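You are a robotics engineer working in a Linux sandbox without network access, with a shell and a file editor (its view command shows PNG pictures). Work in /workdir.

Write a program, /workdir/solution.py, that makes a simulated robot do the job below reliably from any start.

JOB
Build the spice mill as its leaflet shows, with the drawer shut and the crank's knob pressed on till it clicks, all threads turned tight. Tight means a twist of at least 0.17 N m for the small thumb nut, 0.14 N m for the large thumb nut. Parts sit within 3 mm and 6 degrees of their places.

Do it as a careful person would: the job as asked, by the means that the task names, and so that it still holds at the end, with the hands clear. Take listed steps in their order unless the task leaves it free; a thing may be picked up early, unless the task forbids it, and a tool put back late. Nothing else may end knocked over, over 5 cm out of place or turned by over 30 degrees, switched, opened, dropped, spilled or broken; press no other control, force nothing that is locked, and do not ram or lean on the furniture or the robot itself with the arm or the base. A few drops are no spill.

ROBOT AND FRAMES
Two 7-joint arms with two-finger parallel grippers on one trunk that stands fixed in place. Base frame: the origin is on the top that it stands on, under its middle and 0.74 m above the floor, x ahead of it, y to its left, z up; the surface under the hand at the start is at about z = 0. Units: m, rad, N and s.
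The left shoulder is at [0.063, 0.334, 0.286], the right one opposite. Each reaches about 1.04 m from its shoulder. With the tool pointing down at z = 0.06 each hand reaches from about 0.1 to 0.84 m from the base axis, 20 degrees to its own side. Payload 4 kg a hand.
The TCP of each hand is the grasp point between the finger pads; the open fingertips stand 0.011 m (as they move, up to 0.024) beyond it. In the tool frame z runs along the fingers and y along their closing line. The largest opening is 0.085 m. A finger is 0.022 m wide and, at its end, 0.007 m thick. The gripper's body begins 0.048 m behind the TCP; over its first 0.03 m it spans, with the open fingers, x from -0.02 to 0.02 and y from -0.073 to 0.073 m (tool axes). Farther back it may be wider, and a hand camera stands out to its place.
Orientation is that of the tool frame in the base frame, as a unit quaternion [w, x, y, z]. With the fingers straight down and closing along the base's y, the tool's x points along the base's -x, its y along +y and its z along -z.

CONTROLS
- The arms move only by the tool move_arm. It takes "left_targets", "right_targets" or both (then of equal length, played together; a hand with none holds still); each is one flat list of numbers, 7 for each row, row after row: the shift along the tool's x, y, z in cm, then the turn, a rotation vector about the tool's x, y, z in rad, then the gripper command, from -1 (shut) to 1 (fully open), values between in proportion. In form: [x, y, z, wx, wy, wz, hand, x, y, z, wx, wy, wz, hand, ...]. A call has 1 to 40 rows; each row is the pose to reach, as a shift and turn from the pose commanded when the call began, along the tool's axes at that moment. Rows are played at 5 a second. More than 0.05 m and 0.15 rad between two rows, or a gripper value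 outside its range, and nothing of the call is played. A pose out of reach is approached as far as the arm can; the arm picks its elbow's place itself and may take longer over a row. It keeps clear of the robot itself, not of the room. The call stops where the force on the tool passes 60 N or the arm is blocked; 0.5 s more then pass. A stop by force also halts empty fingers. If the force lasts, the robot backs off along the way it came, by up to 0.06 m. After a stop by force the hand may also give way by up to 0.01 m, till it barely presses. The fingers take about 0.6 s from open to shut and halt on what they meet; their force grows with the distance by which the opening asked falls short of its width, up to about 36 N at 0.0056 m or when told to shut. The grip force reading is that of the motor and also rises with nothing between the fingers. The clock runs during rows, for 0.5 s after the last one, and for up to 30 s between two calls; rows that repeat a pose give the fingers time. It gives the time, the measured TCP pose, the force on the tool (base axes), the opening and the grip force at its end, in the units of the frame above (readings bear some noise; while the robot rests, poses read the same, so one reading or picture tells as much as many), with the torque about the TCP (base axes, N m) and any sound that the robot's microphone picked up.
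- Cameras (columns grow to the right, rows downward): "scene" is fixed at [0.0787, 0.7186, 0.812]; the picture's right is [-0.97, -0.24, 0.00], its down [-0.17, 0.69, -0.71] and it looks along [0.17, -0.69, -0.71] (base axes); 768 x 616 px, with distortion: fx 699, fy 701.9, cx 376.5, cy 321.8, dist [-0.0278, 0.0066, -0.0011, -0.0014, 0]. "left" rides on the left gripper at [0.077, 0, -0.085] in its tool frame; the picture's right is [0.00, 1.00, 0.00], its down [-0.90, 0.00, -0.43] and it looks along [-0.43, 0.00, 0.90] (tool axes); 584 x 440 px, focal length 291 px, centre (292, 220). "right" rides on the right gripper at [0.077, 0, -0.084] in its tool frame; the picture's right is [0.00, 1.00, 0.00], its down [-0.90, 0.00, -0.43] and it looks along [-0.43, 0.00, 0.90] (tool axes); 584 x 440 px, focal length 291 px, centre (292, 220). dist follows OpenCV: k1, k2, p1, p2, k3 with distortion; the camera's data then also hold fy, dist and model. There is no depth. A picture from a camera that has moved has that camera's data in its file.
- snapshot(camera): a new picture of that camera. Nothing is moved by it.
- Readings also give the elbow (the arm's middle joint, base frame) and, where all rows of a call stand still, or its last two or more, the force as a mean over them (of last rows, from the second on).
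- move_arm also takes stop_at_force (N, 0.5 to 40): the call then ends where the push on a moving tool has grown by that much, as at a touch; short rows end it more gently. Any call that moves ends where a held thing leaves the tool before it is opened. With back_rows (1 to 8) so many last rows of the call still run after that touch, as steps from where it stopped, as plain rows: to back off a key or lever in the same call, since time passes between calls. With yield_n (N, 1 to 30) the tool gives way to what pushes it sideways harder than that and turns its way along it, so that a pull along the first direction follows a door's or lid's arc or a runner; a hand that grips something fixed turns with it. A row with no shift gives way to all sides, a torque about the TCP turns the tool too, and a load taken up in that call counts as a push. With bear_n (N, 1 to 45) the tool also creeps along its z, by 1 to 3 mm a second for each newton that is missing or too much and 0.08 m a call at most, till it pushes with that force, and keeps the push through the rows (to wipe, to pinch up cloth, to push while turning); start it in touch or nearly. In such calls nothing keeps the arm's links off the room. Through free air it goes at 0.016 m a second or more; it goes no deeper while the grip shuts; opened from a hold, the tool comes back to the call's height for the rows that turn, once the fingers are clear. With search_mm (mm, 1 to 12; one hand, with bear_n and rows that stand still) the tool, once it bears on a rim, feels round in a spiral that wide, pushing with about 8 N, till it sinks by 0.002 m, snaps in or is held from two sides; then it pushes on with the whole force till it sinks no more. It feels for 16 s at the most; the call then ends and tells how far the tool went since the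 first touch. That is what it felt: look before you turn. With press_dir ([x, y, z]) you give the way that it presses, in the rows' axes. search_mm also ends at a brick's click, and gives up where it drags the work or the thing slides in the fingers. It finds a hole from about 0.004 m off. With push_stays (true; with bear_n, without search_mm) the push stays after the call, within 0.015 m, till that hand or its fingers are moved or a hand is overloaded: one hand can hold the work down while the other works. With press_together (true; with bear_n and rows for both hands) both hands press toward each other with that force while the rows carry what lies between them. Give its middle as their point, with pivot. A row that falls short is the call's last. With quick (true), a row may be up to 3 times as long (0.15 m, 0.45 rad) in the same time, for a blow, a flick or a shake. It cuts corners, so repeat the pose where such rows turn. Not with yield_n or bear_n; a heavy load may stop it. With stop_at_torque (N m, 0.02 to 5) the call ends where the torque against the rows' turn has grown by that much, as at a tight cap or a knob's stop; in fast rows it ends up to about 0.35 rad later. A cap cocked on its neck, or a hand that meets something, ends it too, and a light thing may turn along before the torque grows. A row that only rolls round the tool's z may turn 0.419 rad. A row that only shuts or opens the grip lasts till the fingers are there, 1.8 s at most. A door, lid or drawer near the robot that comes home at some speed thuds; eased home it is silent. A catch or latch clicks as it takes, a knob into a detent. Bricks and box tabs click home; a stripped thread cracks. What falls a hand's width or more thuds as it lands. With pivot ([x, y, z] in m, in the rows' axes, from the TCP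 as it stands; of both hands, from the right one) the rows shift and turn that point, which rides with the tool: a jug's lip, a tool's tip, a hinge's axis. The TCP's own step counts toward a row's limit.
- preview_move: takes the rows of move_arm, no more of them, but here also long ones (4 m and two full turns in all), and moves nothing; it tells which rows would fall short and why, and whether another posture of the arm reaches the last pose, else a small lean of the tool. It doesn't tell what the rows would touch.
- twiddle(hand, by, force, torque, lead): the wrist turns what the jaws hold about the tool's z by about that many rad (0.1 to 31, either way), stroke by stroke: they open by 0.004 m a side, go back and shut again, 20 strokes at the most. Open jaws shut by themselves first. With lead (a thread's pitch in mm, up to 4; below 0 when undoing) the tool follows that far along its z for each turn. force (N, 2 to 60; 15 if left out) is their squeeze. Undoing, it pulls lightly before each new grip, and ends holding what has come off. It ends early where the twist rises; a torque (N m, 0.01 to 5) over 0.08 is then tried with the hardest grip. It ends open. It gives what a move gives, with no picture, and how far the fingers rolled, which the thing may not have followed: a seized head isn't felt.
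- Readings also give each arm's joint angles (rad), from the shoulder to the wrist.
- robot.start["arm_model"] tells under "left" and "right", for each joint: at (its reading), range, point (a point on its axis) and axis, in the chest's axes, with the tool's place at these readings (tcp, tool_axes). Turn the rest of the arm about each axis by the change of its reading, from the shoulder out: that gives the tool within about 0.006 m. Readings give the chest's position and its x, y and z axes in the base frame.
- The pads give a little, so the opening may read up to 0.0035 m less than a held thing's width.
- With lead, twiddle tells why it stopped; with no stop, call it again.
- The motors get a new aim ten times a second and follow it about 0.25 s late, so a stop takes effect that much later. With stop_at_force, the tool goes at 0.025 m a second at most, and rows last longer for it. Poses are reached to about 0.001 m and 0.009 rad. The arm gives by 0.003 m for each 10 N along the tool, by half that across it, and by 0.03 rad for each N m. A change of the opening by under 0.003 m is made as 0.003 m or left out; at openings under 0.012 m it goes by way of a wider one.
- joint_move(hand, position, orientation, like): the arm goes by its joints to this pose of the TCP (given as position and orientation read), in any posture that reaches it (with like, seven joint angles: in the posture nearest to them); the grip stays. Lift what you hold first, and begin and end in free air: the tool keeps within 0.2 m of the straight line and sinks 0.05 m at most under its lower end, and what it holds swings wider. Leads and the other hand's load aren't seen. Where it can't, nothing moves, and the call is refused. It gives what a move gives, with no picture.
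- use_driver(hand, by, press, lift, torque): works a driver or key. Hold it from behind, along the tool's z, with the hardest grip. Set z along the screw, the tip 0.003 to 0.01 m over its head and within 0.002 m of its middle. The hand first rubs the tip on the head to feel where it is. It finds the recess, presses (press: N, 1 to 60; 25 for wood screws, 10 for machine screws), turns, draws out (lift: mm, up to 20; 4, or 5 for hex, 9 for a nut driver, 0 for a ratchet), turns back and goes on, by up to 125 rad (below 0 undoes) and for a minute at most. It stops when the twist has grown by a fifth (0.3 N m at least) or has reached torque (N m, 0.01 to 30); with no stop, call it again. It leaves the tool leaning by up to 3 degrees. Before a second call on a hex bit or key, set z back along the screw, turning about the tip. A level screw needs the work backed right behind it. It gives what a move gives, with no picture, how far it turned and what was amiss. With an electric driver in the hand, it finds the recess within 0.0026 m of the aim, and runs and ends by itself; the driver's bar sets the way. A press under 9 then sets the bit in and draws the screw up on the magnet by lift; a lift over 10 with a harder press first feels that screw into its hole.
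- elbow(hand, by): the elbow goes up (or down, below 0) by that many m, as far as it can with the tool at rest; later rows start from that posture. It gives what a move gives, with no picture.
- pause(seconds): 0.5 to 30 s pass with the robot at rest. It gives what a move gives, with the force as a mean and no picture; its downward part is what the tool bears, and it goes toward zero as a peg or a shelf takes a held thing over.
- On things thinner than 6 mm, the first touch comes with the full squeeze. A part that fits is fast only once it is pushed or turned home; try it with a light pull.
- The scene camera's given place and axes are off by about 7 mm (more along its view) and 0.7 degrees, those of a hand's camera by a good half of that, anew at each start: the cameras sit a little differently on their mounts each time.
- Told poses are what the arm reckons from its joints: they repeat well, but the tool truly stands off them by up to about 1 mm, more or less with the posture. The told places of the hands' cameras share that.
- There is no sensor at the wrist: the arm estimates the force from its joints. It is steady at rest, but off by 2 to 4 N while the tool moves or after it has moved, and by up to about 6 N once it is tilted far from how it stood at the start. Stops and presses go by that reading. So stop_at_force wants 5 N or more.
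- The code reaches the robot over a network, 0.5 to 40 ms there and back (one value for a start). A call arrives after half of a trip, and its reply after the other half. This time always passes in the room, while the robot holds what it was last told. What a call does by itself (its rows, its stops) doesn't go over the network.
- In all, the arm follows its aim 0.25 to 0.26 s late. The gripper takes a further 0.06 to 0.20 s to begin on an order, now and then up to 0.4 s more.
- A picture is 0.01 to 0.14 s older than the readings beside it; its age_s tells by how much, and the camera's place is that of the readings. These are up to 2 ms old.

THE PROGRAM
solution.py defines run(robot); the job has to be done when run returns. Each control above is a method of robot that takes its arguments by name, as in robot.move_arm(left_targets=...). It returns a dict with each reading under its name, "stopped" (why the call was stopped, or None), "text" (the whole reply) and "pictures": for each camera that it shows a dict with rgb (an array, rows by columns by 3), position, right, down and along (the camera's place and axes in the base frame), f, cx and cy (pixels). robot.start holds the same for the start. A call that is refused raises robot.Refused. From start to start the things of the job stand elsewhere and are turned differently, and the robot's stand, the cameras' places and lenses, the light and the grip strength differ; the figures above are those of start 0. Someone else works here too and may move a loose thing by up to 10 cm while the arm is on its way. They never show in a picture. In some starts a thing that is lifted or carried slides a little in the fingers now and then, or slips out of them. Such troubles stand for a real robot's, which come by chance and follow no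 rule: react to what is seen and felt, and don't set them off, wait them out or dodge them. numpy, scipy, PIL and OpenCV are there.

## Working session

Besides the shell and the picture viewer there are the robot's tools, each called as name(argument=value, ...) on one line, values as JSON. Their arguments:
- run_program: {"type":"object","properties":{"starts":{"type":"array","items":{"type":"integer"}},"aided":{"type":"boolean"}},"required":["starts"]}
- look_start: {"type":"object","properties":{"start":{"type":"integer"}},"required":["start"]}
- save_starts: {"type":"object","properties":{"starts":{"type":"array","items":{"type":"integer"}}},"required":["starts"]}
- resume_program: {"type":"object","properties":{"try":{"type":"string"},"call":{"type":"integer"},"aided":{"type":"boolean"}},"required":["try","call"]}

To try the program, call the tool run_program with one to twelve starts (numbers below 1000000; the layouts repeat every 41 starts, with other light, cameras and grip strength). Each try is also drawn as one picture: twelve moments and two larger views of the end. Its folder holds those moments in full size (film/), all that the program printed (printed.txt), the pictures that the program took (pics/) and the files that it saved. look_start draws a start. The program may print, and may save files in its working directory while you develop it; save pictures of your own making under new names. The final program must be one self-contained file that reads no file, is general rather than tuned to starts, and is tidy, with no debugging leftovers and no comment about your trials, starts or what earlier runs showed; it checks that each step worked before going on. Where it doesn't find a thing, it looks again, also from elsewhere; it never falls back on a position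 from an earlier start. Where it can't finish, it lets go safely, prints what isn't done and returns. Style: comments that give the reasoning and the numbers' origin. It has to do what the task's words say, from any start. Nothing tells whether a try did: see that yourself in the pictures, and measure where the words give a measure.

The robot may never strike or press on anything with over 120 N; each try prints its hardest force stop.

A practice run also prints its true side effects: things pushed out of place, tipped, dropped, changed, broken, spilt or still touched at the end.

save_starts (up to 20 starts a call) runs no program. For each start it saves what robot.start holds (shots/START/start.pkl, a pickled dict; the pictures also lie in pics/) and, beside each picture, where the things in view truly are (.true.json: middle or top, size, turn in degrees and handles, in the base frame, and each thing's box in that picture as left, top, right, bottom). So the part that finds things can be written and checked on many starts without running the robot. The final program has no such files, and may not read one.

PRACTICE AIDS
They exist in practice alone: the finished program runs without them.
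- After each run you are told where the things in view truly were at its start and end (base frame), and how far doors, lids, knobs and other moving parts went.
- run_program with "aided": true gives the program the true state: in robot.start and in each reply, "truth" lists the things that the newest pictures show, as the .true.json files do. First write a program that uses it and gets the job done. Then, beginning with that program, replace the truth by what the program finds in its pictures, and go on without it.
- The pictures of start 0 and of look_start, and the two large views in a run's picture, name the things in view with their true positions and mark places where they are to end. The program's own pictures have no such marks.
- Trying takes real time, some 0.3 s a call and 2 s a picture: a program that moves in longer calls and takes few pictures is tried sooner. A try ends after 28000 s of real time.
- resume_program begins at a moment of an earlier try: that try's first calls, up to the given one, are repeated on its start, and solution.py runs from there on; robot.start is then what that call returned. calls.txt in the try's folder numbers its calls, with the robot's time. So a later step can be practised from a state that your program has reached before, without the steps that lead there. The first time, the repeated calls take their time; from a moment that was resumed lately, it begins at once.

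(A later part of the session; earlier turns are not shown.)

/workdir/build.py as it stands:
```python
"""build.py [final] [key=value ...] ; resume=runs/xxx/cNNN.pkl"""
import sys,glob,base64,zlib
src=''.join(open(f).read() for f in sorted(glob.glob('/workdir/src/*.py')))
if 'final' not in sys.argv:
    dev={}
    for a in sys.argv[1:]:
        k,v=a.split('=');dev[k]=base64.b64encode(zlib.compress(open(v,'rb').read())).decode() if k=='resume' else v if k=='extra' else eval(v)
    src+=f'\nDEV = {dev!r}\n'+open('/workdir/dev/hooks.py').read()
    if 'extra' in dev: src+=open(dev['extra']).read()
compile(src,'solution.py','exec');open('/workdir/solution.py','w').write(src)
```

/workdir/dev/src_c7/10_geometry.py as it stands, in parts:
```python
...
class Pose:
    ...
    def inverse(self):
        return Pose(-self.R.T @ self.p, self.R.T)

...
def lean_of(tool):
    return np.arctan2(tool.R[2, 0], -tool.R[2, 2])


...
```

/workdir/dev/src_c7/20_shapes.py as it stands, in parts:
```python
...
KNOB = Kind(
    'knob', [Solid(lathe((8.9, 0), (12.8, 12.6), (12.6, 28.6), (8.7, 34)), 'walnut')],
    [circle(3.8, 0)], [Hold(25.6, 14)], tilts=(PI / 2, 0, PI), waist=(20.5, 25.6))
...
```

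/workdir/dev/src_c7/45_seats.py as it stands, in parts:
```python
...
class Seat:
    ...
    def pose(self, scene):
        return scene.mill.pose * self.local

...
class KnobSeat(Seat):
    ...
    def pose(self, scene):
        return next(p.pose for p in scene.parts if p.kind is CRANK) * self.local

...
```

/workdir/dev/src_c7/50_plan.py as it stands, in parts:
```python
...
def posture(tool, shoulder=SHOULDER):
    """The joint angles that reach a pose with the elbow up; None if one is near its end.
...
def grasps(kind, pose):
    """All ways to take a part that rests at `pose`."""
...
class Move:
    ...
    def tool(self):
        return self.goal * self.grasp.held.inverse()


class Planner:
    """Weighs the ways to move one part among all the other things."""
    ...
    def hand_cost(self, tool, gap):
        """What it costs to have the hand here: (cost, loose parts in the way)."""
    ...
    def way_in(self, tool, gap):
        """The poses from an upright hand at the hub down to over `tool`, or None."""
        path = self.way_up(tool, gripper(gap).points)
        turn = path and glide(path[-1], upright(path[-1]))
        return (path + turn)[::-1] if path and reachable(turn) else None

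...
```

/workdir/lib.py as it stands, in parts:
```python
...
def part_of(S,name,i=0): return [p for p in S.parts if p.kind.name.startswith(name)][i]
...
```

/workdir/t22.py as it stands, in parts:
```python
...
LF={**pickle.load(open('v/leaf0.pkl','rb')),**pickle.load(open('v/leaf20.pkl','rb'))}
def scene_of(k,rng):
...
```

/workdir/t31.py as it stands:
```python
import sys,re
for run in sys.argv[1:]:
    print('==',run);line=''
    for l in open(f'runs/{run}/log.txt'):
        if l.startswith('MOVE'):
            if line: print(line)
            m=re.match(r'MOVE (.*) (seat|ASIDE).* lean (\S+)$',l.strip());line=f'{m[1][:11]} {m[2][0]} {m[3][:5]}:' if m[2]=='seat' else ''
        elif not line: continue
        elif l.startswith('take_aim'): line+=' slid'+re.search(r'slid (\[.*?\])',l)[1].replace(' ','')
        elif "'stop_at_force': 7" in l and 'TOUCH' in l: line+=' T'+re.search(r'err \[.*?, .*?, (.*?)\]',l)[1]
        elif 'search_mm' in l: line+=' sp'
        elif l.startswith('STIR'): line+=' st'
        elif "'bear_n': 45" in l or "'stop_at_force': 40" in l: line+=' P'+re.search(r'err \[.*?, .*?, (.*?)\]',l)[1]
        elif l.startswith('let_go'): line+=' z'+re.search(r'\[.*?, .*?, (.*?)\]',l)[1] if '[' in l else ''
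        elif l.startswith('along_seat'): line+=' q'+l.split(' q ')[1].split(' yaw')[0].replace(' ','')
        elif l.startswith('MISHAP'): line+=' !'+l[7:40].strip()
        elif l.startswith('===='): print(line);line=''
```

```bash
cd /workdir; export OMP_NUM_THREADS=1 OPENBLAS_NUM_THREADS=1
cat > t37.py <<'E'
src=open('t22.py').read().split("V=False")[0];exec(src)
S=scene_of(27,np.random.default_rng(27));print(LF[27][1][0],S.leaflet.pose.p,S.leaflet.pose.yaw,S.wall,S.counter)
k=part_of(S,'knob');print(k.middle,k.pose.R[:,2],S.leaflet.pose.inverse()(k.middle))
P=Planner(S,k)
g=grasps(KNOB,k.pose);print(len(g))
import collections
c=collections.Counter()
for x in g:
    if posture(x.tool) is None: c['reach']+=1;continue
    h=P.hand_cost(x.tool,x.hold.opening)
    c['ok' if h[0]<np.inf else 'hit']+=1
    if h[0]<np.inf: print(round(x.tool.yaw,2),round(lean_of(x.tool),2),x.hold.rough,h[0],P.way_in(x.tool,x.hold.opening) is not None)
print(c)
E
python t37.py; ls shots/27/pics
```

```text
0.3943609650880363 [ 0.59  -0.298  0.   ] 0.005009407046574143 0.7414485579953195 -0.6827809882202277
[ 0.62  -0.526  0.013] [-0.691  0.722  0.   ] [ 0.028 -0.228  0.013]
238
Counter({'hit': 166, 'reach': 72})
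000_left.json
000_left.png
000_left.true.json
000_right.json
000_right.png
000_right.true.json
000_scene.json
000_scene.png
000_scene.true.json
```

View /workdir/shots/27/pics/000_scene.png

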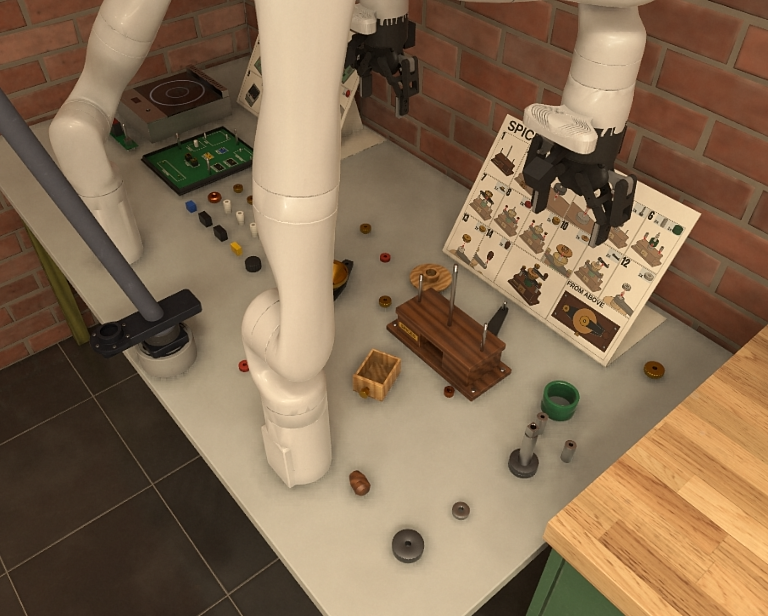

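```bash
cd /workdir
python build.py && tail -3 solution.py | cut -c1-150 && grep -n "^DEV" solution.py
```

```text
    _log('END', J.arm.reply['clock']); print('t', round(J.arm.reply['clock']), 'mishaps', text.count('MISHAP'), 'hunts', text.count('HUNT'), 'aside', 
_wrap(Job, 'sight_crank', after=lambda j, r, seat: f'sight_crank {_loc(j.scene, next(p for p in j.scene.parts if p.kind is CRANK).pose)}')
_wrap(Arm, 'stir', before=lambda a: 'STIR')
2066:DEV = {}
```

run_program(starts=[1,2,3,4,6,15,19,39], aided=true)

```text
start 1: the program ran to its end; ended at 1661 s after 505 calls; force stops 0; side effects: none; picture: runs/027_start1/film.png
truly, at the start (base frame, m): mill drawer middle [0.146, 0.227, 0.019], turned 160.0 degrees; lower burr middle [0.24, -0.236, 0.007], turned -178.0 degrees; copper bush middle [0.299, -0.232, 0.005], turned -71.0 degrees; upper burr middle [0.262, -0.15, 0.051], turned 43.0 degrees; green burr ring middle [0.369, -0.294, 0.018], turned 95.0 degrees; hopper middle [0.409, 0.164, 0.023], turned 89.0 degrees; pillar middle [0.271, -0.292, 0.018], turned -3.0 degrees; pillar middle [0.512, -0.133, 0.018], turned -123.0 degrees; red fibre washer middle [0.31, 0.088, 0.004], turned -49.0 degrees; hopper lid middle [0.288, -0.034, 0.011], turned 82.0 degrees; crank middle [0.512, -0.055, 0.014], turned -26.0 degrees; steel collar middle [0.191, -0.366, 0.004], turned -161.0 degrees; small thumb nut middle [0.211, -0.075, 0.007], turned -99.0 degrees; large thumb nut middle [0.463, -0.374, 0.007], turned -159.0 degrees; crank knob middle [0.53, -0.343, 0.013], turned 74.0 degrees; food waste caddy lid middle [0.597, -0.7, 0.366], turned to -0.0 degrees (shut 0.0, open 108.0)
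truly, at the end (base frame, m): mill drawer middle [0.385, -0.107, 0.031], turned -90.0 degrees; copper bush middle [0.395, -0.107, 0.085], turned -71.0 degrees; green burr ring middle [0.395, -0.106, 0.084], turned 96.0 degrees; hopper middle [0.395, -0.108, 0.125], turned 90.0 degrees; pillar middle [0.395, -0.029, 0.084], turned -3.0 degrees; pillar middle [0.395, -0.185, 0.084], turned -121.0 degrees; red fibre washer middle [0.395, -0.185, 0.114], turned -79.0 degrees; hopper lid middle [0.395, -0.107, 0.153], turned 86.0 degrees; crank middle [0.396, -0.148, 0.18], turned -90.0 degrees; steel collar middle [0.395, -0.107, 0.187], turned -165.0 degrees; small thumb nut middle [0.395, -0.029, 0.125], turned -93.0 degrees; small thumb nut middle [0.395, -0.185, 0.125], turned 23.0 degrees; large thumb nut middle [0.395, -0.107, 0.199], turned -142.0 degrees; crank knob middle [0.396, -0.193, 0.19], turned 131.0 degrees; spice mill leaflet middle [0.679, -0.131, 0.133], turned -90.0 degrees; blue relay middle [0.25, 0.573, 0.009], turned -90.0 degrees
truly, parts that move: food waste caddy lid turns from 0 (shut) to 108 (open) degrees: -0 at the start, -0 to -0 on the way, -0 at the end
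t 1661 mishaps 3 hunts 1 aside 2

start 2: the program ran to its end; ended at 1563 s after 504 calls; force stops 0; side effects: none; picture: runs/027_start2/film.png
truly, at the start (base frame, m): mill drawer middle [0.205, 0.179, 0.019], turned 119.0 degrees; lower burr middle [0.126, -0.064, 0.007], turned -112.0 degrees; copper bush middle [0.23, -0.274, 0.005], turned 21.0 degrees; upper burr middle [0.382, -0.271, 0.051], turned -132.0 degrees; green burr ring middle [0.037, -0.166, 0.018], turned -141.0 degrees; hopper middle [0.384, 0.241, 0.023], turned -61.0 degrees; pillar middle [0.246, -0.137, 0.018], turned 126.0 degrees; red fibre washer middle [0.202, 0.076, 0.004], turned 53.0 degrees; pillar middle [0.253, -0.372, 0.018], turned 140.0 degrees; red fibre washer middle [0.58, 0.169, 0.004], turned -119.0 degrees; hopper lid middle [0.231, -0.016, 0.011], turned 20.0 degrees; crank middle [0.455, -0.045, 0.014], turned 134.0 degrees; steel collar middle [0.175, -0.149, 0.004], turned -50.0 degrees; small thumb nut middle [0.224, 0.274, 0.007], turned 73.0 degrees; small thumb nut middle [0.474, 0.073, 0.007], turned -108.0 degrees; large thumb nut middle [0.45, -0.149, 0.007], turned 55.0 degrees
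truly, at the end (base frame, m): mill drawer middle [0.335, -0.056, 0.031], turned -90.0 degrees; upper burr middle [0.345, -0.057, 0.132], turned -89.0 degrees; green burr ring middle [0.344, -0.057, 0.084], turned -141.0 degrees; hopper middle [0.345, -0.057, 0.125], turned -90.0 degrees; pillar middle [0.345, -0.135, 0.084], turned 110.0 degrees; red fibre washer middle [0.345, -0.135, 0.114], turned 52.0 degrees; red fibre washer middle [0.345, 0.021, 0.114], turned -165.0 degrees; hopper lid middle [0.345, -0.057, 0.153], turned -12.0 degrees; crank middle [0.346, -0.098, 0.18], turned -90.0 degrees; steel collar middle [0.345, -0.057, 0.187], turned -69.0 degrees; small thumb nut middle [0.345, 0.021, 0.125], turned 81.0 degrees; small thumb nut middle [0.345, -0.135, 0.125], turned -98.0 degrees; large thumb nut middle [0.345, -0.057, 0.199], turned -63.0 degrees; crank knob middle [0.346, -0.143, 0.19], turned 105.0 degrees; spice mill leaflet middle [0.631, -0.091, 0.133], turned -90.0 degrees
t 1563 mishaps 2 hunts 0 aside 2

start 3: the program ran to its end; ended at 1663 s after 474 calls; force stops 0; side effects: none; picture: runs/027_start3/film.png
truly, at the start (base frame, m): mill drawer middle [0.072, 0.157, 0.019], turned -128.0 degrees; lower burr middle [0.228, -0.377, 0.007], turned 10.0 degrees; copper bush middle [0.396, -0.384, 0.005], turned -70.0 degrees; upper burr middle [0.229, -0.127, 0.051], turned 128.0 degrees; green burr ring middle [0.257, -0.28, 0.018], turned 178.0 degrees; hopper middle [0.362, 0.152, 0.023], turned -116.0 degrees; pillar middle [0.129, -0.087, 0.018], turned -83.0 degrees; red fibre washer middle [0.324, -0.174, 0.004], turned -73.0 degrees; pillar middle [0.137, -0.412, 0.018], turned -179.0 degrees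; red fibre washer middle [0.5, -0.012, 0.004], turned -145.0 degrees; hopper lid middle [0.512, 0.07, 0.011], turned -90.0 degrees; crank middle [0.374, -0.29, 0.014], turned 124.0 degrees; steel collar middle [0.5, -0.14, 0.004], turned -67.0 degrees; small thumb nut middle [0.138, -0.005, 0.007], turned 163.0 degrees; small thumb nut middle [0.283, -0.008, 0.007], turned 169.0 degrees; large thumb nut middle [0.297, -0.403, 0.007], turned 3.0 degrees
truly, at the end (base frame, m): mill drawer middle [0.385, -0.107, 0.031], turned -90.0 degrees; copper bush middle [0.395, -0.107, 0.085], turned -52.0 degrees; green burr ring middle [0.395, -0.107, 0.084], turned 175.0 degrees; hopper middle [0.396, -0.107, 0.125], turned -90.0 degrees; pillar middle [0.395, -0.185, 0.084], turned -79.0 degrees; red fibre washer middle [0.395, -0.029, 0.114], turned -135.0 degrees; pillar middle [0.395, -0.029, 0.084], turned 163.0 degrees; red fibre washer middle [0.395, -0.185, 0.114], turned 167.0 degrees; hopper lid middle [0.395, -0.107, 0.153], turned -93.0 degrees; crank middle [0.395, -0.147, 0.18], turned -90.0 degrees; steel collar middle [0.395, -0.107, 0.187], turned -78.0 degrees; small thumb nut middle [0.395, -0.029, 0.125], turned -148.0 degrees; small thumb nut middle [0.395, -0.185, 0.125], turned 176.0 degrees; large thumb nut middle [0.395, -0.107, 0.199], turned -12.0 degrees; crank knob middle [0.395, -0.193, 0.19], turned -63.0 degrees; spice mill leaflet middle [0.673, -0.049, 0.133], turned -91.0 degrees
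t 1663 mishaps 1 hunts 0 aside 2

start 4: the program ran to its end; ended at 1395 s after 399 calls; force stops 0; side effects: none; picture: runs/027_start4/film.png
truly, at the start (base frame, m): mill drawer middle [0.451, 0.074, 0.019], turned 81.0 degrees; lower burr middle [0.293, -0.423, 0.007], turned 49.0 degrees; copper bush middle [0.4, -0.308, 0.005], turned 69.0 degrees; upper burr middle [0.637, -0.418, 0.051], turned -119.0 degrees; hopper middle [0.193, -0.039, 0.023], turned -46.0 degrees; pillar middle [0.499, -0.054, 0.018], turned -119.0 degrees; red fibre washer middle [0.366, 0.08, 0.004], turned 81.0 degrees; pillar middle [0.521, -0.421, 0.018], turned -55.0 degrees; red fibre washer middle [0.489, 0.198, 0.004], turned -88.0 degrees; hopper lid middle [0.501, -0.183, 0.011], turned -154.0 degrees; crank middle [0.213, -0.203, 0.014], turned -77.0 degrees; steel collar middle [0.307, -0.167, 0.004], turned 140.0 degrees; small thumb nut middle [0.378, 0.171, 0.007], turned 53.0 degrees; small thumb nut middle [0.125, 0.172, 0.007], turned -41.0 degrees; large thumb nut middle [0.46, -0.352, 0.007], turned 117.0 degrees; crank knob middle [0.361, -0.403, 0.013], turned 153.0 degrees
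truly, at the end (base frame, m): mill drawer middle [0.385, -0.106, 0.031], turned -90.0 degrees; copper bush middle [0.395, -0.107, 0.085], turned 71.0 degrees; upper burr middle [0.395, -0.107, 0.132], turned -89.0 degrees; green burr ring middle [0.395, -0.108, 0.084], turned 108.0 degrees; hopper middle [0.395, -0.107, 0.125], turned -90.0 degrees; pillar middle [0.394, -0.185, 0.084], turned -118.0 degrees; red fibre washer middle [0.395, -0.029, 0.114], turned 62.0 degrees; pillar middle [0.395, -0.029, 0.084], turned -54.0 degrees; red fibre washer middle [0.395, -0.186, 0.114], turned -89.0 degrees; hopper lid middle [0.395, -0.107, 0.153], turned -155.0 degrees; crank middle [0.397, -0.148, 0.18], turned -89.0 degrees; steel collar middle [0.395, -0.107, 0.187], turned 133.0 degrees; small thumb nut middle [0.395, -0.029, 0.125], turned 56.0 degrees; small thumb nut middle [0.395, -0.185, 0.125], turned -33.0 degrees; large thumb nut middle [0.395, -0.107, 0.199], turned 133.0 degrees; crank knob middle [0.398, -0.193, 0.19], turned 90.0 degrees
t 1395 mishaps 0 hunts 1 aside 1

start 6: the program ran to its end; ended at 1520 s after 466 calls; force stops 0; side effects: none; picture: runs/027_start6/film.png
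truly, at the start (base frame, m): mill drawer middle [0.111, 0.174, 0.019], turned 13.0 degrees; lower burr middle [0.433, -0.039, 0.007], turned 170.0 degrees; copper bush middle [0.214, -0.39, 0.005], turned -84.0 degrees; upper burr middle [0.029, -0.126, 0.051], turned -112.0 degrees; green burr ring middle [0.184, -0.324, 0.018], turned 32.0 degrees; hopper middle [0.394, 0.258, 0.023], turned -101.0 degrees; pillar middle [0.144, -0.235, 0.018], turned 64.0 degrees; red fibre washer middle [0.259, 0.005, 0.004], turned 122.0 degrees; pillar middle [0.345, -0.266, 0.018], turned -129.0 degrees; red fibre washer middle [0.292, 0.136, 0.004], turned -38.0 degrees; hopper lid middle [0.127, 0.048, 0.011], turned -73.0 degrees; crank middle [0.176, -0.137, 0.014], turned 59.0 degrees; steel collar middle [0.354, -0.22, 0.004], turned -116.0 degrees; small thumb nut middle [0.43, 0.02, 0.007], turned -147.0 degrees; small thumb nut middle [0.215, 0.307, 0.007], turned 87.0 degrees; large thumb nut middle [0.409, -0.25, 0.007], turned 118.0 degrees
truly, at the end (base frame, m): mill drawer middle [0.335, -0.057, 0.031], turned -90.0 degrees; lower burr middle [0.345, -0.057, 0.073], turned 148.0 degrees; green burr ring middle [0.345, -0.057, 0.084], turned 35.0 degrees; hopper middle [0.345, -0.057, 0.125], turned -90.0 degrees; pillar middle [0.345, 0.021, 0.084], turned 60.0 degrees; red fibre washer middle [0.345, 0.021, 0.114], turned 75.0 degrees; pillar middle [0.345, -0.135, 0.084], turned -126.0 degrees; red fibre washer middle [0.345, -0.135, 0.114], turned -71.0 degrees; hopper lid middle [0.345, -0.057, 0.153], turned -74.0 degrees; crank middle [0.345, -0.098, 0.18], turned -91.0 degrees; steel collar middle [0.345, -0.057, 0.187], turned -127.0 degrees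; small thumb nut middle [0.345, 0.021, 0.125], turned 23.0 degrees; small thumb nut middle [0.345, -0.135, 0.125], turned 121.0 degrees; large thumb nut middle [0.345, -0.057, 0.199], turned 120.0 degrees; crank knob middle [0.344, -0.143, 0.19], turned 179.0 degrees; spice mill leaflet middle [0.591, -0.027, 0.133], turned -95.0 degrees
t 1520 mishaps 1 hunts 1 aside 2

start 15: the program ran to its end; ended at 498 s after 220 calls; force stops 0; side effects: mill hopper is still touched; picture: runs/027_start15/film.png
truly, at the start (base frame, m): mill drawer middle [0.063, -0.126, 0.019], turned -118.0 degrees; lower burr middle [0.112, -0.222, 0.007], turned -87.0 degrees; copper bush middle [0.225, -0.452, 0.005], turned -4.0 degrees; upper burr middle [0.264, -0.176, 0.051], turned -118.0 degrees; green burr ring middle [0.314, -0.396, 0.018], turned 58.0 degrees; hopper middle [0.409, 0.054, 0.023], turned -42.0 degrees; pillar middle [0.504, -0.459, 0.018], turned 112.0 degrees; red fibre washer middle [0.49, -0.177, 0.004], turned 72.0 degrees; red fibre washer middle [0.198, 0.024, 0.004], turned 37.0 degrees; hopper lid middle [0.505, -0.271, 0.011], turned 177.0 degrees; crank middle [0.433, -0.452, 0.014], turned 97.0 degrees; steel collar middle [0.495, -0.419, 0.004], turned -92.0 degrees; small thumb nut middle [0.25, -0.05, 0.007], turned 106.0 degrees; small thumb nut middle [0.103, 0.089, 0.007], turned 48.0 degrees; large thumb nut middle [0.372, -0.531, 0.007], turned 44.0 degrees; crank knob middle [0.327, -0.286, 0.013], turned 147.0 degrees
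truly, at the end (base frame, m): mill drawer middle [0.385, -0.207, 0.031], turned -90.0 degrees; upper burr middle [0.395, -0.207, 0.132], turned -90.0 degrees; green burr ring middle [0.395, -0.207, 0.084], turned 56.0 degrees; hopper middle [0.411, -0.156, 0.274], turned 39.0 degrees; pillar middle [0.395, -0.285, 0.084], turned 112.0 degrees; red fibre washer middle [0.49, -0.177, 0.004], turned 72.0 degrees; pillar middle [0.395, -0.129, 0.084], turned 30.0 degrees; red fibre washer middle [0.198, 0.024, 0.004], turned 37.0 degrees; hopper lid middle [0.505, -0.271, 0.011], turned 177.0 degrees; crank middle [0.433, -0.452, 0.014], turned 97.0 degrees; steel collar middle [0.495, -0.419, 0.004], turned -92.0 degrees; small thumb nut middle [0.25, -0.05, 0.007], turned 106.0 degrees; small thumb nut middle [0.103, 0.089, 0.007], turned 48.0 degrees; large thumb nut middle [0.372, -0.531, 0.007], turned 44.0 degrees; crank knob middle [0.327, -0.286, 0.013], turned 147.0 degrees; spice mill leaflet middle [0.672, -0.222, 0.133], turned -91.0 degrees
Stopped: the hopper did not go on: the hand fell short
Not done: hopper, washer, washer, small thumb nut, small thumb nut, lid, crank, collar, large thumb nut, knob
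t 498 mishaps 12 hunts 0 aside 2

start 19: the program ran to its end; ended at 1714 s after 524 calls; force stops 0; side effects: none; picture: runs/027_start19/film.png
truly, at the start (base frame, m): mill drawer middle [0.361, 0.096, 0.019], turned -46.0 degrees; lower burr middle [0.501, -0.109, 0.007], turned -51.0 degrees; copper bush middle [0.185, -0.384, 0.005], turned -89.0 degrees; upper burr middle [0.259, -0.205, 0.051], turned -112.0 degrees; green burr ring middle [0.245, -0.081, 0.018], turned -44.0 degrees; hopper middle [0.457, 0.216, 0.023], turned 8.0 degrees; pillar middle [0.162, -0.228, 0.018], turned 70.0 degrees; red fibre washer middle [0.294, 0.008, 0.004], turned -34.0 degrees; pillar middle [0.271, -0.27, 0.018], turned 32.0 degrees; red fibre washer middle [0.242, 0.266, 0.004], turned -127.0 degrees; hopper lid middle [0.489, 0.1, 0.011], turned 4.0 degrees; crank middle [0.364, -0.352, 0.014], turned 126.0 degrees; steel collar middle [0.222, -0.315, 0.004], turned 93.0 degrees; small thumb nut middle [0.139, 0.029, 0.007], turned 41.0 degrees; small thumb nut middle [0.194, 0.12, 0.007], turned 147.0 degrees; large thumb nut middle [0.164, -0.159, 0.007], turned 160.0 degrees
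truly, at the end (base frame, m): mill drawer middle [0.385, -0.107, 0.031], turned -89.0 degrees; lower burr middle [0.395, -0.107, 0.073], turned -54.0 degrees; copper bush middle [0.395, -0.107, 0.085], turned -90.0 degrees; upper burr middle [0.395, -0.107, 0.132], turned -90.0 degrees; green burr ring middle [0.395, -0.106, 0.084], turned -60.0 degrees; hopper middle [0.395, -0.107, 0.125], turned -90.0 degrees; pillar middle [0.395, -0.03, 0.084], turned 71.0 degrees; red fibre washer middle [0.395, -0.029, 0.114], turned -49.0 degrees; pillar middle [0.395, -0.185, 0.084], turned 47.0 degrees; red fibre washer middle [0.395, -0.185, 0.114], turned -139.0 degrees; hopper lid middle [0.395, -0.106, 0.153], turned 3.0 degrees; crank middle [0.395, -0.147, 0.18], turned -91.0 degrees; steel collar middle [0.395, -0.107, 0.187], turned 83.0 degrees; small thumb nut middle [0.395, -0.029, 0.125], turned 78.0 degrees; small thumb nut middle [0.395, -0.185, 0.125], turned 134.0 degrees; large thumb nut middle [0.395, -0.107, 0.199], turned 165.0 degrees
Stopped: the knob did not go on: there is no way to take the knob
Not done: knob
t 1714 mishaps 9 hunts 11 aside 5

start 39: the program ran to its end; ended at 1612 s after 495 calls; force stops 0; side effects: none; picture: runs/027_start39/film.png
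truly, at the start (base frame, m): mill drawer middle [0.109, -0.077, 0.019], turned -4.0 degrees; lower burr middle [0.164, 0.019, 0.007], turned -96.0 degrees; copper bush middle [0.153, -0.293, 0.005], turned 115.0 degrees; upper burr middle [0.242, -0.059, 0.051], turned 174.0 degrees; green burr ring middle [0.52, -0.35, 0.018], turned 109.0 degrees; hopper middle [0.147, 0.171, 0.023], turned -66.0 degrees; pillar middle [0.456, -0.405, 0.018], turned 144.0 degrees; red fibre washer middle [0.274, 0.218, 0.004], turned -69.0 degrees; pillar middle [0.282, -0.19, 0.018], turned -112.0 degrees; red fibre washer middle [0.33, 0.293, 0.004], turned 59.0 degrees; hopper lid middle [0.412, 0.155, 0.011], turned 29.0 degrees; crank middle [0.338, -0.281, 0.014], turned 18.0 degrees; steel collar middle [0.481, -0.277, 0.004], turned -153.0 degrees; small thumb nut middle [0.463, 0.041, 0.007], turned 174.0 degrees; small thumb nut middle [0.409, 0.268, 0.007], turned -57.0 degrees; large thumb nut middle [0.226, -0.198, 0.007], turned -129.0 degrees
truly, at the end (base frame, m): mill drawer middle [0.335, -0.056, 0.031], turned -90.0 degrees; green burr ring middle [0.345, -0.056, 0.084], turned 81.0 degrees; hopper middle [0.344, -0.057, 0.125], turned -90.0 degrees; pillar middle [0.345, 0.021, 0.084], turned 143.0 degrees; red fibre washer middle [0.345, 0.021, 0.114], turned -76.0 degrees; pillar middle [0.345, -0.135, 0.084], turned -113.0 degrees; red fibre washer middle [0.345, -0.135, 0.114], turned 60.0 degrees; hopper lid middle [0.345, -0.057, 0.153], turned 28.0 degrees; crank middle [0.344, -0.098, 0.18], turned -91.0 degrees; steel collar middle [0.345, -0.057, 0.187], turned -163.0 degrees; small thumb nut middle [0.345, 0.021, 0.125], turned -165.0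 degrees; small thumb nut middle [0.345, -0.135, 0.125], turned -50.0 degrees; large thumb nut middle [0.345, -0.057, 0.199], turned -125.0 degrees; crank knob middle [0.344, -0.143, 0.19], turned -32.0 degrees; spice mill leaflet middle [0.618, -0.067, 0.133], turned -92.0 degrees; white spacer middle [0.26, 0.508, 0.014], turned -90.0 degrees
t 1612 mishaps 1 hunts 1 aside 5
```

```bash
cd /workdir; for s in 1 2 3 4 6 15 19 39; do echo "== $s"; grep -E "MISHAP|HUNT" runs/027_start$s/log.txt | cut -c1-170; done; cat L LL
```

```text
== 1
MISHAP Mishap: the drawer stays caught
MISHAP Mishap: the drawer stays caught
MISHAP Mishap: the jaws did not close on the part as they should
HUNT lid [288.0, -34.1, 0.0] yaw -0.007 up [0.0, 0.0, 1.0]
== 2
MISHAP Mishap: the drawer stays caught
MISHAP Mishap: the drawer stays caught
== 3
MISHAP Mishap: the drawer stays caught
== 4
HUNT collar [394.9, -106.8, 182.9] yaw 0.003 up [-0.004, -0.002, 1.0]
== 6
MISHAP Mishap: the drawer stays caught
HUNT upper burr [205.6, 203.4, 0.0] yaw 1.154 up [0.0, 0.0, 1.0]
== 15
MISHAP Mishap: the hand fell short
MISHAP Mishap: the hand fell short
MISHAP Mishap: the hand fell short
MISHAP Mishap: the hand fell short
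MISHAP Mishap: the hand fell short
MISHAP Mishap: the hand fell short
MISHAP Mishap: the hand fell short
MISHAP Mishap: the hand fell short
MISHAP Mishap: the hand fell short
MISHAP Mishap: the hand fell short
MISHAP Mishap: the hand fell short
MISHAP Mishap: the hand fell short
== 19
MISHAP Mishap: there is no way to take the knob
HUNT knob [325.6, -225.0, 12.8] yaw 1.413 up [0.158, 0.988, 0.0]
MISHAP Mishap: there is no way to take the knob
HUNT knob [325.5, -224.9, 12.8] yaw 1.412 up [0.158, 0.987, 0.0]
MISHAP Mishap: there is no way to take the knob
HUNT knob [365.1, -18.4, 78.8] yaw -1.478 up [0.092, -0.996, 0.0]
HUNT knob [452.6, -190.4, 78.8] yaw 3.035 up [-0.994, 0.106, 0.0]
MISHAP Slip: stopped in row 2 (right hand): the held thing left the tool; the commanded pose is now the measured one
HUNT knob [327.9, -208.3, 18.5] yaw 0.018 up [-0.003, 0.001, 1.0]
MISHAP Mishap: there is no way to take the knob
HUNT knob [319.7, -226.3, 12.8] yaw 1.071 up [0.479, 0.878, 0.0]
MISHAP Mishap: there is no way to take the knob
HUNT knob [365.2, -18.2, 78.8] yaw -1.502 up [0.069, -0.998, 0.0]
HUNT knob [360.5, -208.6, 78.8] yaw 1.548 up [0.023, 1.0, 0.0]
MISHAP Mishap: there is no way to take the knob
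HUNT knob [430.3, -21.1, 78.8] yaw -1.627 up [-0.056, -0.998, 0.0]
HUNT knob [372.4, -10.1, 78.8] yaw -1.443 up [0.128, -0.992, 0.0]
MISHAP Mishap: there is no way to take the knob
HUNT knob [357.9, -183.7, 78.8] yaw 1.527 up [0.044, 0.999, 0.0]
MISHAP Mishap: there is no way to take the knob
== 39
MISHAP Mishap: the jaws did not close on the part as they should
HUNT lid [411.2, 155.7, 0.0] yaw 0.017 up [0.0, 0.0, 1.0]
#!/bin/bash
# L run [from-pattern] : brief log (no calls)
grep -v '^  [0-9]* t\|PIC$' /workdir/runs/$1/log.txt | sed -n "/${2:-====}/,\$p" | cut -c1-${3:-170}
grep -h 'TOUCH\|stopped\|REFUSED' /dev/null
#!/bin/bash
# LL run from to : compact call log
sed -n "/$2/,/$3/p" /workdir/runs/$1/log.txt | sed "s/ move_arm//; s/{'stop_at_force': \([0-9]*\)}/S\1/; s/ q\[[^]]*\]//; s/{'hand': 'right', 'like'[^}]*}//; s/, /,/g; s/TOUCH stopped in row/TOUCH/" | cut -c1-${4:-170}
```

```bash
cd /workdir; python t31.py 027_start1 027_start2 027_start3 027_start4 027_start6 027_start39 | cut -c1-170
```

```text
== 027_start1
drawer s -0.25: slid[-0.3,-0.5,-1.7] T-0.1 T0.3 T0.2 T0.4 T-0.8 T-0.2 T0.2 T-0.1 T0.2 !Mishap: the drawer stays caught z0.2
drawer s 0.450: slid[0.3,0.2,-3.7] T0.5 T-0.4 T0.1 T0.3 T-0.4 T0.2 T0.4 T-0.6 T0.3 !Mishap: the drawer stays caught z0.3
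drawer s -0.25: slid[0.2,-0.4,-0.6] z12.3 q0.73off[-36.4,-0.8,-1.1]
lower burr s -0.65: slid[-0.1,0.5,-0.9] z65.4 q0.60off[0.0,0.2,-1.0]
copper bush s -0.65: slid[-0.3,0.5,-0.8] z79.5 q0.63off[0.3,0.1,-1.0]
upper burr s 0.000: slid[-1.1,0.0,-0.7] z80.1 q0.63off[0.1,-0.3,-1.2]
pillar s 0.000: slid[-0.1,0.3,-0.5] z65.4 q0.54off[-0.3,0.1,-2.0]
pillar s -0.25: slid[-0.6,-0.3,-0.7] z65.4 q0.72off[0.3,-0.6,-0.9]
burr ring s 0.650: slid[1.9,-3.1,-0.6] z66.5 q0.84off[0.2,0.4,-0.2]
hopper s 0.650: slid[0.4,-0.3,-0.9] T15.9 sp z101.7 q0.79off[0.6,-0.3,-3.5]
washer s 0.250: slid[-0.0,-0.4,-1.6] T6.5 sp z109.0 q0.69off[0.6,0.2,-1.6]
washer s 0.250: slid[0.0,-0.1,-0.9] z109.9 q0.76off[-0.0,-0.3,-2.1]
small thumb s 0.000: slid[-0.0,-0.1,-0.2] z123.3 q0.65off[0.0,-0.6,4.2]
small thumb s 0.000: slid[-0.1,-0.0,0.1] T4.9 sp z122.2 q0.79off[-0.1,-0.4,4.1]
lid s 0.000: !Mishap: the jaws did not close on
lid s 0.000:
lid s 0.250: slid[0.4,-0.7,-1.8] z141.2 q0.78off[0.4,-0.3,-0.6]
crank s 0.450: slid[0.0,-0.6,-0.0] T19.3 sp T3.7 P14.8 z163.5 q0.56off[0.2,0.3,1.0]
collar s -0.45: slid[0.1,-0.0,-0.6] z183.1 q0.72off[-0.4,-0.2,-0.0]
large thumb s 0.000: slid[-0.3,0.1,-0.8] z197.6 q0.68off[-0.0,-0.5,5.9]
knob s -0.65: slid[-0.1,0.0,1.0] z176.4 q0.78off[-0.6,-0.2,0.1]
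== 027_start2
drawer s 0.000: slid[1.4,0.0,-1.4] T0.3 T-0.0 T-0.1 T-0.2 T0.6 T-0.3 T0.1 T-0.3 T0.3 !Mishap: the drawer stays caught z0.4
drawer s 0.000: slid[0.1,-0.1,-1.8] T-0.3 T0.1 T-0.2 T0.6 T-0.4 T-0.2 T0.0 T0.6 T-0.3 !Mishap: the drawer stays caught z-0.2
drawer s 0.000: slid[0.9,0.0,-1.3] T0.4 z14.0 q0.77off[-37.9,-0.1,-1.0]
lower burr s 0.450: slid[0.0,-0.1,-0.6] z65.6 q0.85off[-0.2,0.4,0.6]
copper bush s -0.65: slid[-0.1,0.1,-0.6] z79.8 q0.67off[0.3,0.3,-0.3]
upper burr s 0.000: slid[0.3,-1.8,-1.9] z79.8 q0.63off[0.6,-0.8,-1.1]
pillar s 0.250: slid[0.2,-0.1,-0.0] z65.8 q0.63off[-0.0,0.3,-1.2]
pillar s -0.45: slid[-0.5,-0.9,-0.3] z66.1 q0.75off[0.3,-0.3,-1.0]
burr ring s -0.65: slid[-0.6,-0.8,-0.9] z65.5 q0.60off[-0.2,-0.3,-0.7]
hopper s 0.650: slid[0.4,-0.2,-0.9] z102.4 q0.85off[0.8,-0.2,-0.8]
washer s 0.000: slid[0.2,-0.1,-0.9] z109.8 q0.74off[0.0,0.4,0.1]
washer s 0.650: slid[0.1,-0.1,-0.9] z110.1 q0.84off[0.2,-0.6,1.9]
washer s 0.250: slid[0.2,-0.8,-2.0] z110.4 q0.71off[0.6,0.1,-1.5]
small thumb s 0.000: slid[-0.2,-0.0,-1.0] T5.9 sp z122.5 q0.65off[-0.2,-0.7,6.4]
small thumb s 0.000: slid[-0.7,-0.2,-0.4] z122.4 q0.74off[0.5,0.3,4.1]
lid s 0.000: slid[-0.1,0.1,-1.1] z140.7 q0.81off[-0.2,0.2,-1.4]
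crank s 0.000: slid[-0.1,0.4,0.9] T19.2 sp T3.3 P14.5 z162.8 q0.52off[0.3,0.3,-1.8]
collar s -0.25: slid[-0.1,-0.1,-0.5] z182.3 q0.78off[-0.3,-0.8,-0.4]
large thumb s 0.000: slid[-0.5,-0.1,-0.9] z197.3 q0.57off[0.4,0.1,5.7]
knob s -0.92: slid[-0.1,-0.4,0.2] z176.8 q0.64off[0.1,1.4,0.3]
== 027_start3
drawer s 0.000: slid[0.4,-0.4,-1.0] T-0.3 T0.6 T-0.8 T0.1 T0.2 T-0.3 T0.1 T-0.1 T-0.1 !Mishap: the drawer stays caught z0.2
drawer s -0.45: slid[0.0,-0.3,-1.3] z12.7 q0.69off[-35.4,0.2,-1.2]
lower burr s -0.65: slid[-1.2,0.3,-0.6] T8.6 sp z64.4 q0.49off[-0.0,-0.6,-0.6]
copper bush s 0.450: slid[0.2,0.4,-1.1] z79.1 q0.61off[-0.0,-0.3,-2.5]
upper burr s 0.000: slid[-0.2,0.1,-0.8] T23.6 sp z79.7 q0.60off[-0.1,-0.6,-1.4]
pillar s -0.25: slid[-0.4,-0.8,-0.8] z65.2 q0.74off[0.0,-0.4,-1.0]
pillar s -0.65: slid[-0.8,0.3,-0.9] T1.0 P15.8 z64.7 q0.62off[-0.0,-0.3,-1.6]
burr ring s -0.65: slid[-0.2,-1.1,-0.8] z65.7 q0.62off[0.5,0.2,-0.9]
hopper s 0.650: slid[0.2,-0.1,-1.0] T15.8 sp z101.9 q0.85off[1.1,-0.1,-0.7]
washer s 0.250: slid[-0.1,0.0,-1.1] z110.0 q0.68off[0.0,0.0,-1.4]
washer s -0.80: slid[-0.1,0.8,-1.3] z110.0 q0.74off[0.6,-0.0,-0.4]
small thumb s 0.000: slid[-0.1,-0.0,-1.4] T5.0 sp z121.8 q0.67off[-0.4,-0.3,4.5]
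small thumb s 0.000: slid[0.2,-0.0,-0.9] z122.6 q0.79off[0.1,0.0,4.4]
lid s 0.000: slid[0.5,0.0,-0.4] T25.9 sp z140.8 q0.80off[0.9,0.6,-1.1]
crank s 0.250: slid[0.1,-0.3,-0.2] T19.1 sp st T18.5 sp st T18.4 sp st T18.2 sp st T18.0 sp z164.6 q0.64off[-0.2,0.2,-0.1]
collar s 0.000: slid[-1.1,-0.2,-0.7] z182.7 q0.82off[-0.0,0.0,-0.1]
large thumb s 0.000: slid[-1.3,-0.1,-3.8] z198.2 q0.56off[-0.2,-0.2,4.6]
knob s 0.921: slid[0.2,-0.2,1.8] z176.7 q0.58off[-0.4,0.1,-1.2]
== 027_start4
drawer s 0.000: slid[0.4,-0.1,-1.9] z13.4 q0.72off[-37.5,0.4,-1.1]
lower burr s -0.65: slid[0.1,0.1,-1.1] z65.4 q0.48off[-0.2,-0.0,-0.9]
copper bush s 0.450: slid[-0.0,-1.3,-2.3] z78.5 q0.70off[0.6,0.0,-1.9]
upper burr s 0.000: slid[-0.4,1.5,-1.9] T23.4 sp z80.1 q0.46off[0.4,-0.3,-0.4]
pillar s 0.000: slid[0.2,0.1,-0.2] z65.9 q0.46off[-0.1,-0.2,-2.4]
pillar s 0.000: slid[-0.0,0.1,-1.2] z65.6 q0.57off[0.3,-0.2,-0.8]
burr ring s -0.65: slid[-0.4,-1.1,-1.0] z65.4 q0.57off[-0.3,-1.0,-0.9]
hopper s -0.65: slid[-1.2,-0.1,-1.4] z101.4 q0.64off[-0.4,0.6,-1.0]
washer s 0.250: slid[0.0,-0.1,-1.3] z109.5 q0.66off[0.7,-0.1,-1.5]
washer s 0.250: slid[0.1,-0.1,-1.7] z109.3 q0.65off[0.0,-0.2,-2.2]
small thumb s 0.000: slid[0.4,-0.2,-1.2] z122.9 q0.66off[0.1,-0.2,4.8]
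small thumb s 0.000: slid[-0.7,0.0,-0.2] z123.1 q0.75off[0.3,-0.1,4.0]
lid s 0.000: slid[-0.2,0.1,-1.6] z140.7 q0.78off[-0.0,-0.5,-1.3]
crank s -0.25: slid[-0.2,0.3,0.5] T17.6 sp T2.4 P13.6 z162.0 q0.42off[0.4,0.5,-1.4]
collar s 0.000: slid[0.6,0.1,-0.3] z182.9 q0.37off[-0.1,0.1,-0.3] q0.48off[0.2,-0.1,-0.9]
large thumb s 0.000: slid[-0.2,0.1,-0.7] z197.5 q0.67off[-0.0,0.2,5.7]
knob s -0.77: slid[-0.1,-0.2,-0.9] z176.9 q0.64off[-0.2,0.2,0.4]
== 027_start6
drawer s 0.000: slid[0.3,0.1,0.4] T0.0 T-0.2 T-0.3 T0.4 T-0.3 T0.2 T0.1 T-0.1 T-0.4 !Mishap: the drawer stays caught z0.2
drawer s 0.000: slid[0.1,-0.7,-2.2] z12.7 q0.69off[-37.2,0.5,-0.8]
lower burr s 0.450: slid[0.3,-0.5,-1.4] z65.5 q0.83off[-0.6,0.3,0.9]
copper bush s -0.65: slid[0.0,0.2,-0.6] z79.9 q0.44off[0.0,-0.4,-0.4]
upper burr s 0.000: slid[0.6,-0.1,-1.6] T7.1 sp st P15.6 z78.7 q0.61off[0.4,-0.1,-0.3]
pillar s 0.250: slid[-0.1,0.1,-0.2] z65.9 q0.44off[-0.2,-0.2,-0.9]
pillar s -0.45: slid[-0.9,-0.5,-1.4] z65.4 q0.62off[-0.1,-0.2,-0.3]
burr ring s -0.65: slid[0.2,-1.0,-0.1] z65.6 q0.63off[0.1,-0.3,-0.9]
hopper s 0.650: slid[0.3,-0.2,-0.9] T15.5 sp z102.0 q0.85off[0.7,0.2,-0.5]
washer s 0.250: slid[0.1,0.1,-1.6] z109.6 q0.60off[0.0,0.1,-1.9]
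washer s -0.25: slid[-0.0,0.1,-0.4] T2.1 P14.8 z107.3 q0.78off[-0.4,0.0,0.0]
small thumb s 0.000: slid[0.1,-0.1,-0.3] T5.8 sp z121.9 q0.76off[-0.5,0.0,3.4]
small thumb s 0.000: slid[-0.9,0.1,-1.1] z122.4 q0.81off[-0.0,0.1,3.6]
lid s 0.000: slid[-0.4,-0.3,-1.3] T41.5 sp z140.3 q0.64off[-0.2,-0.2,-1.1]
crank s -0.25: slid[0.2,-0.9,-0.1] T18.8 sp z167.4 q0.61off[-0.4,-0.2,1.4]
collar s 0.250: slid[0.3,-0.3,-0.8] z182.6 q0.60off[-0.3,0.4,0.3]
large thumb s 0.000: slid[0.1,-0.1,-0.4] T2.9 sp st z197.4 q0.59off[-0.1,0.2,5.4]
knob s -0.65: slid[0.8,-0.3,0.2] z176.9 q0.79off[-0.2,-0.9,-0.6]
== 027_start39
drawer s 0.000: slid[0.5,-0.2,-0.8] T-0.1 T0.1 T-0.3 T0.2 T0.3 T-0.0 T0.5 T-0.5 z10.8 q0.75off[-36.6,0.1,-0.9]
lower burr s 0.450: slid[-0.2,0.1,-1.5] T119.1 sp z66.1 q0.81off[-0.2,-0.4,-0.5]
copper bush s -0.65: slid[-0.2,-0.1,-0.9] z79.2 q0.60off[-0.2,-0.4,-0.7]
upper burr s 0.000: slid[0.3,-0.6,-1.6] z79.6 q0.68off[0.5,-0.2,-0.7]
pillar s 0.000: slid[0.0,-0.1,-0.2] z65.5 q0.51off[-0.2,0.2,-1.9]
pillar s -0.45: slid[-0.6,-1.3,-0.9] z65.3 q0.76off[0.2,-0.4,-1.2]
burr ring s 0.650: slid[0.2,-0.4,-1.1] z65.4 q0.81off[-0.3,0.8,-0.7]
hopper s 0.650: slid[-0.4,-0.0,-0.6] T15.7 sp z102.2 q0.86off[-1.1,0.0,-1.0]
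washer s 0.250: slid[-0.0,-0.8,-1.0] z110.0 q0.70off[0.4,0.2,-1.1]
washer s 0.000: slid[-0.6,0.0,-1.7] T1.3 P14.5 z107.2 q0.80off[0.0,0.0,-1.2]
small thumb s 0.000: slid[-0.2,0.0,-0.7] T5.4 sp z122.1 q0.67off[-0.4,-0.4,3.9]
small thumb s 0.000: slid[0.1,-0.1,-0.4] z123.1 q0.75off[0.0,-0.4,3.7]
lid s 0.000: !Mishap: the jaws did not close on
lid s 0.000:
lid s 0.000: slid[-1.0,-0.0,-1.2] z140.7 q0.79off[-0.7,0.2,-1.7]
crank s -0.25: slid[0.1,-0.8,-0.3] T18.9 sp st T18.4 sp z166.6 q0.57off[-0.2,-0.0,0.1]
collar s 0.000: slid[-0.5,0.3,-0.8] z182.3 q0.80off[-0.4,-0.5,-1.1]
large thumb s 0.000: slid[-0.8,-0.1,-0.4] T0.8 z197.4 q0.55off[0.1,-0.6,5.5]
knob s 0.771: slid[-1.5,1.4,2.1] z176.1 q0.69off[-0.3,-0.8,2.8]
```

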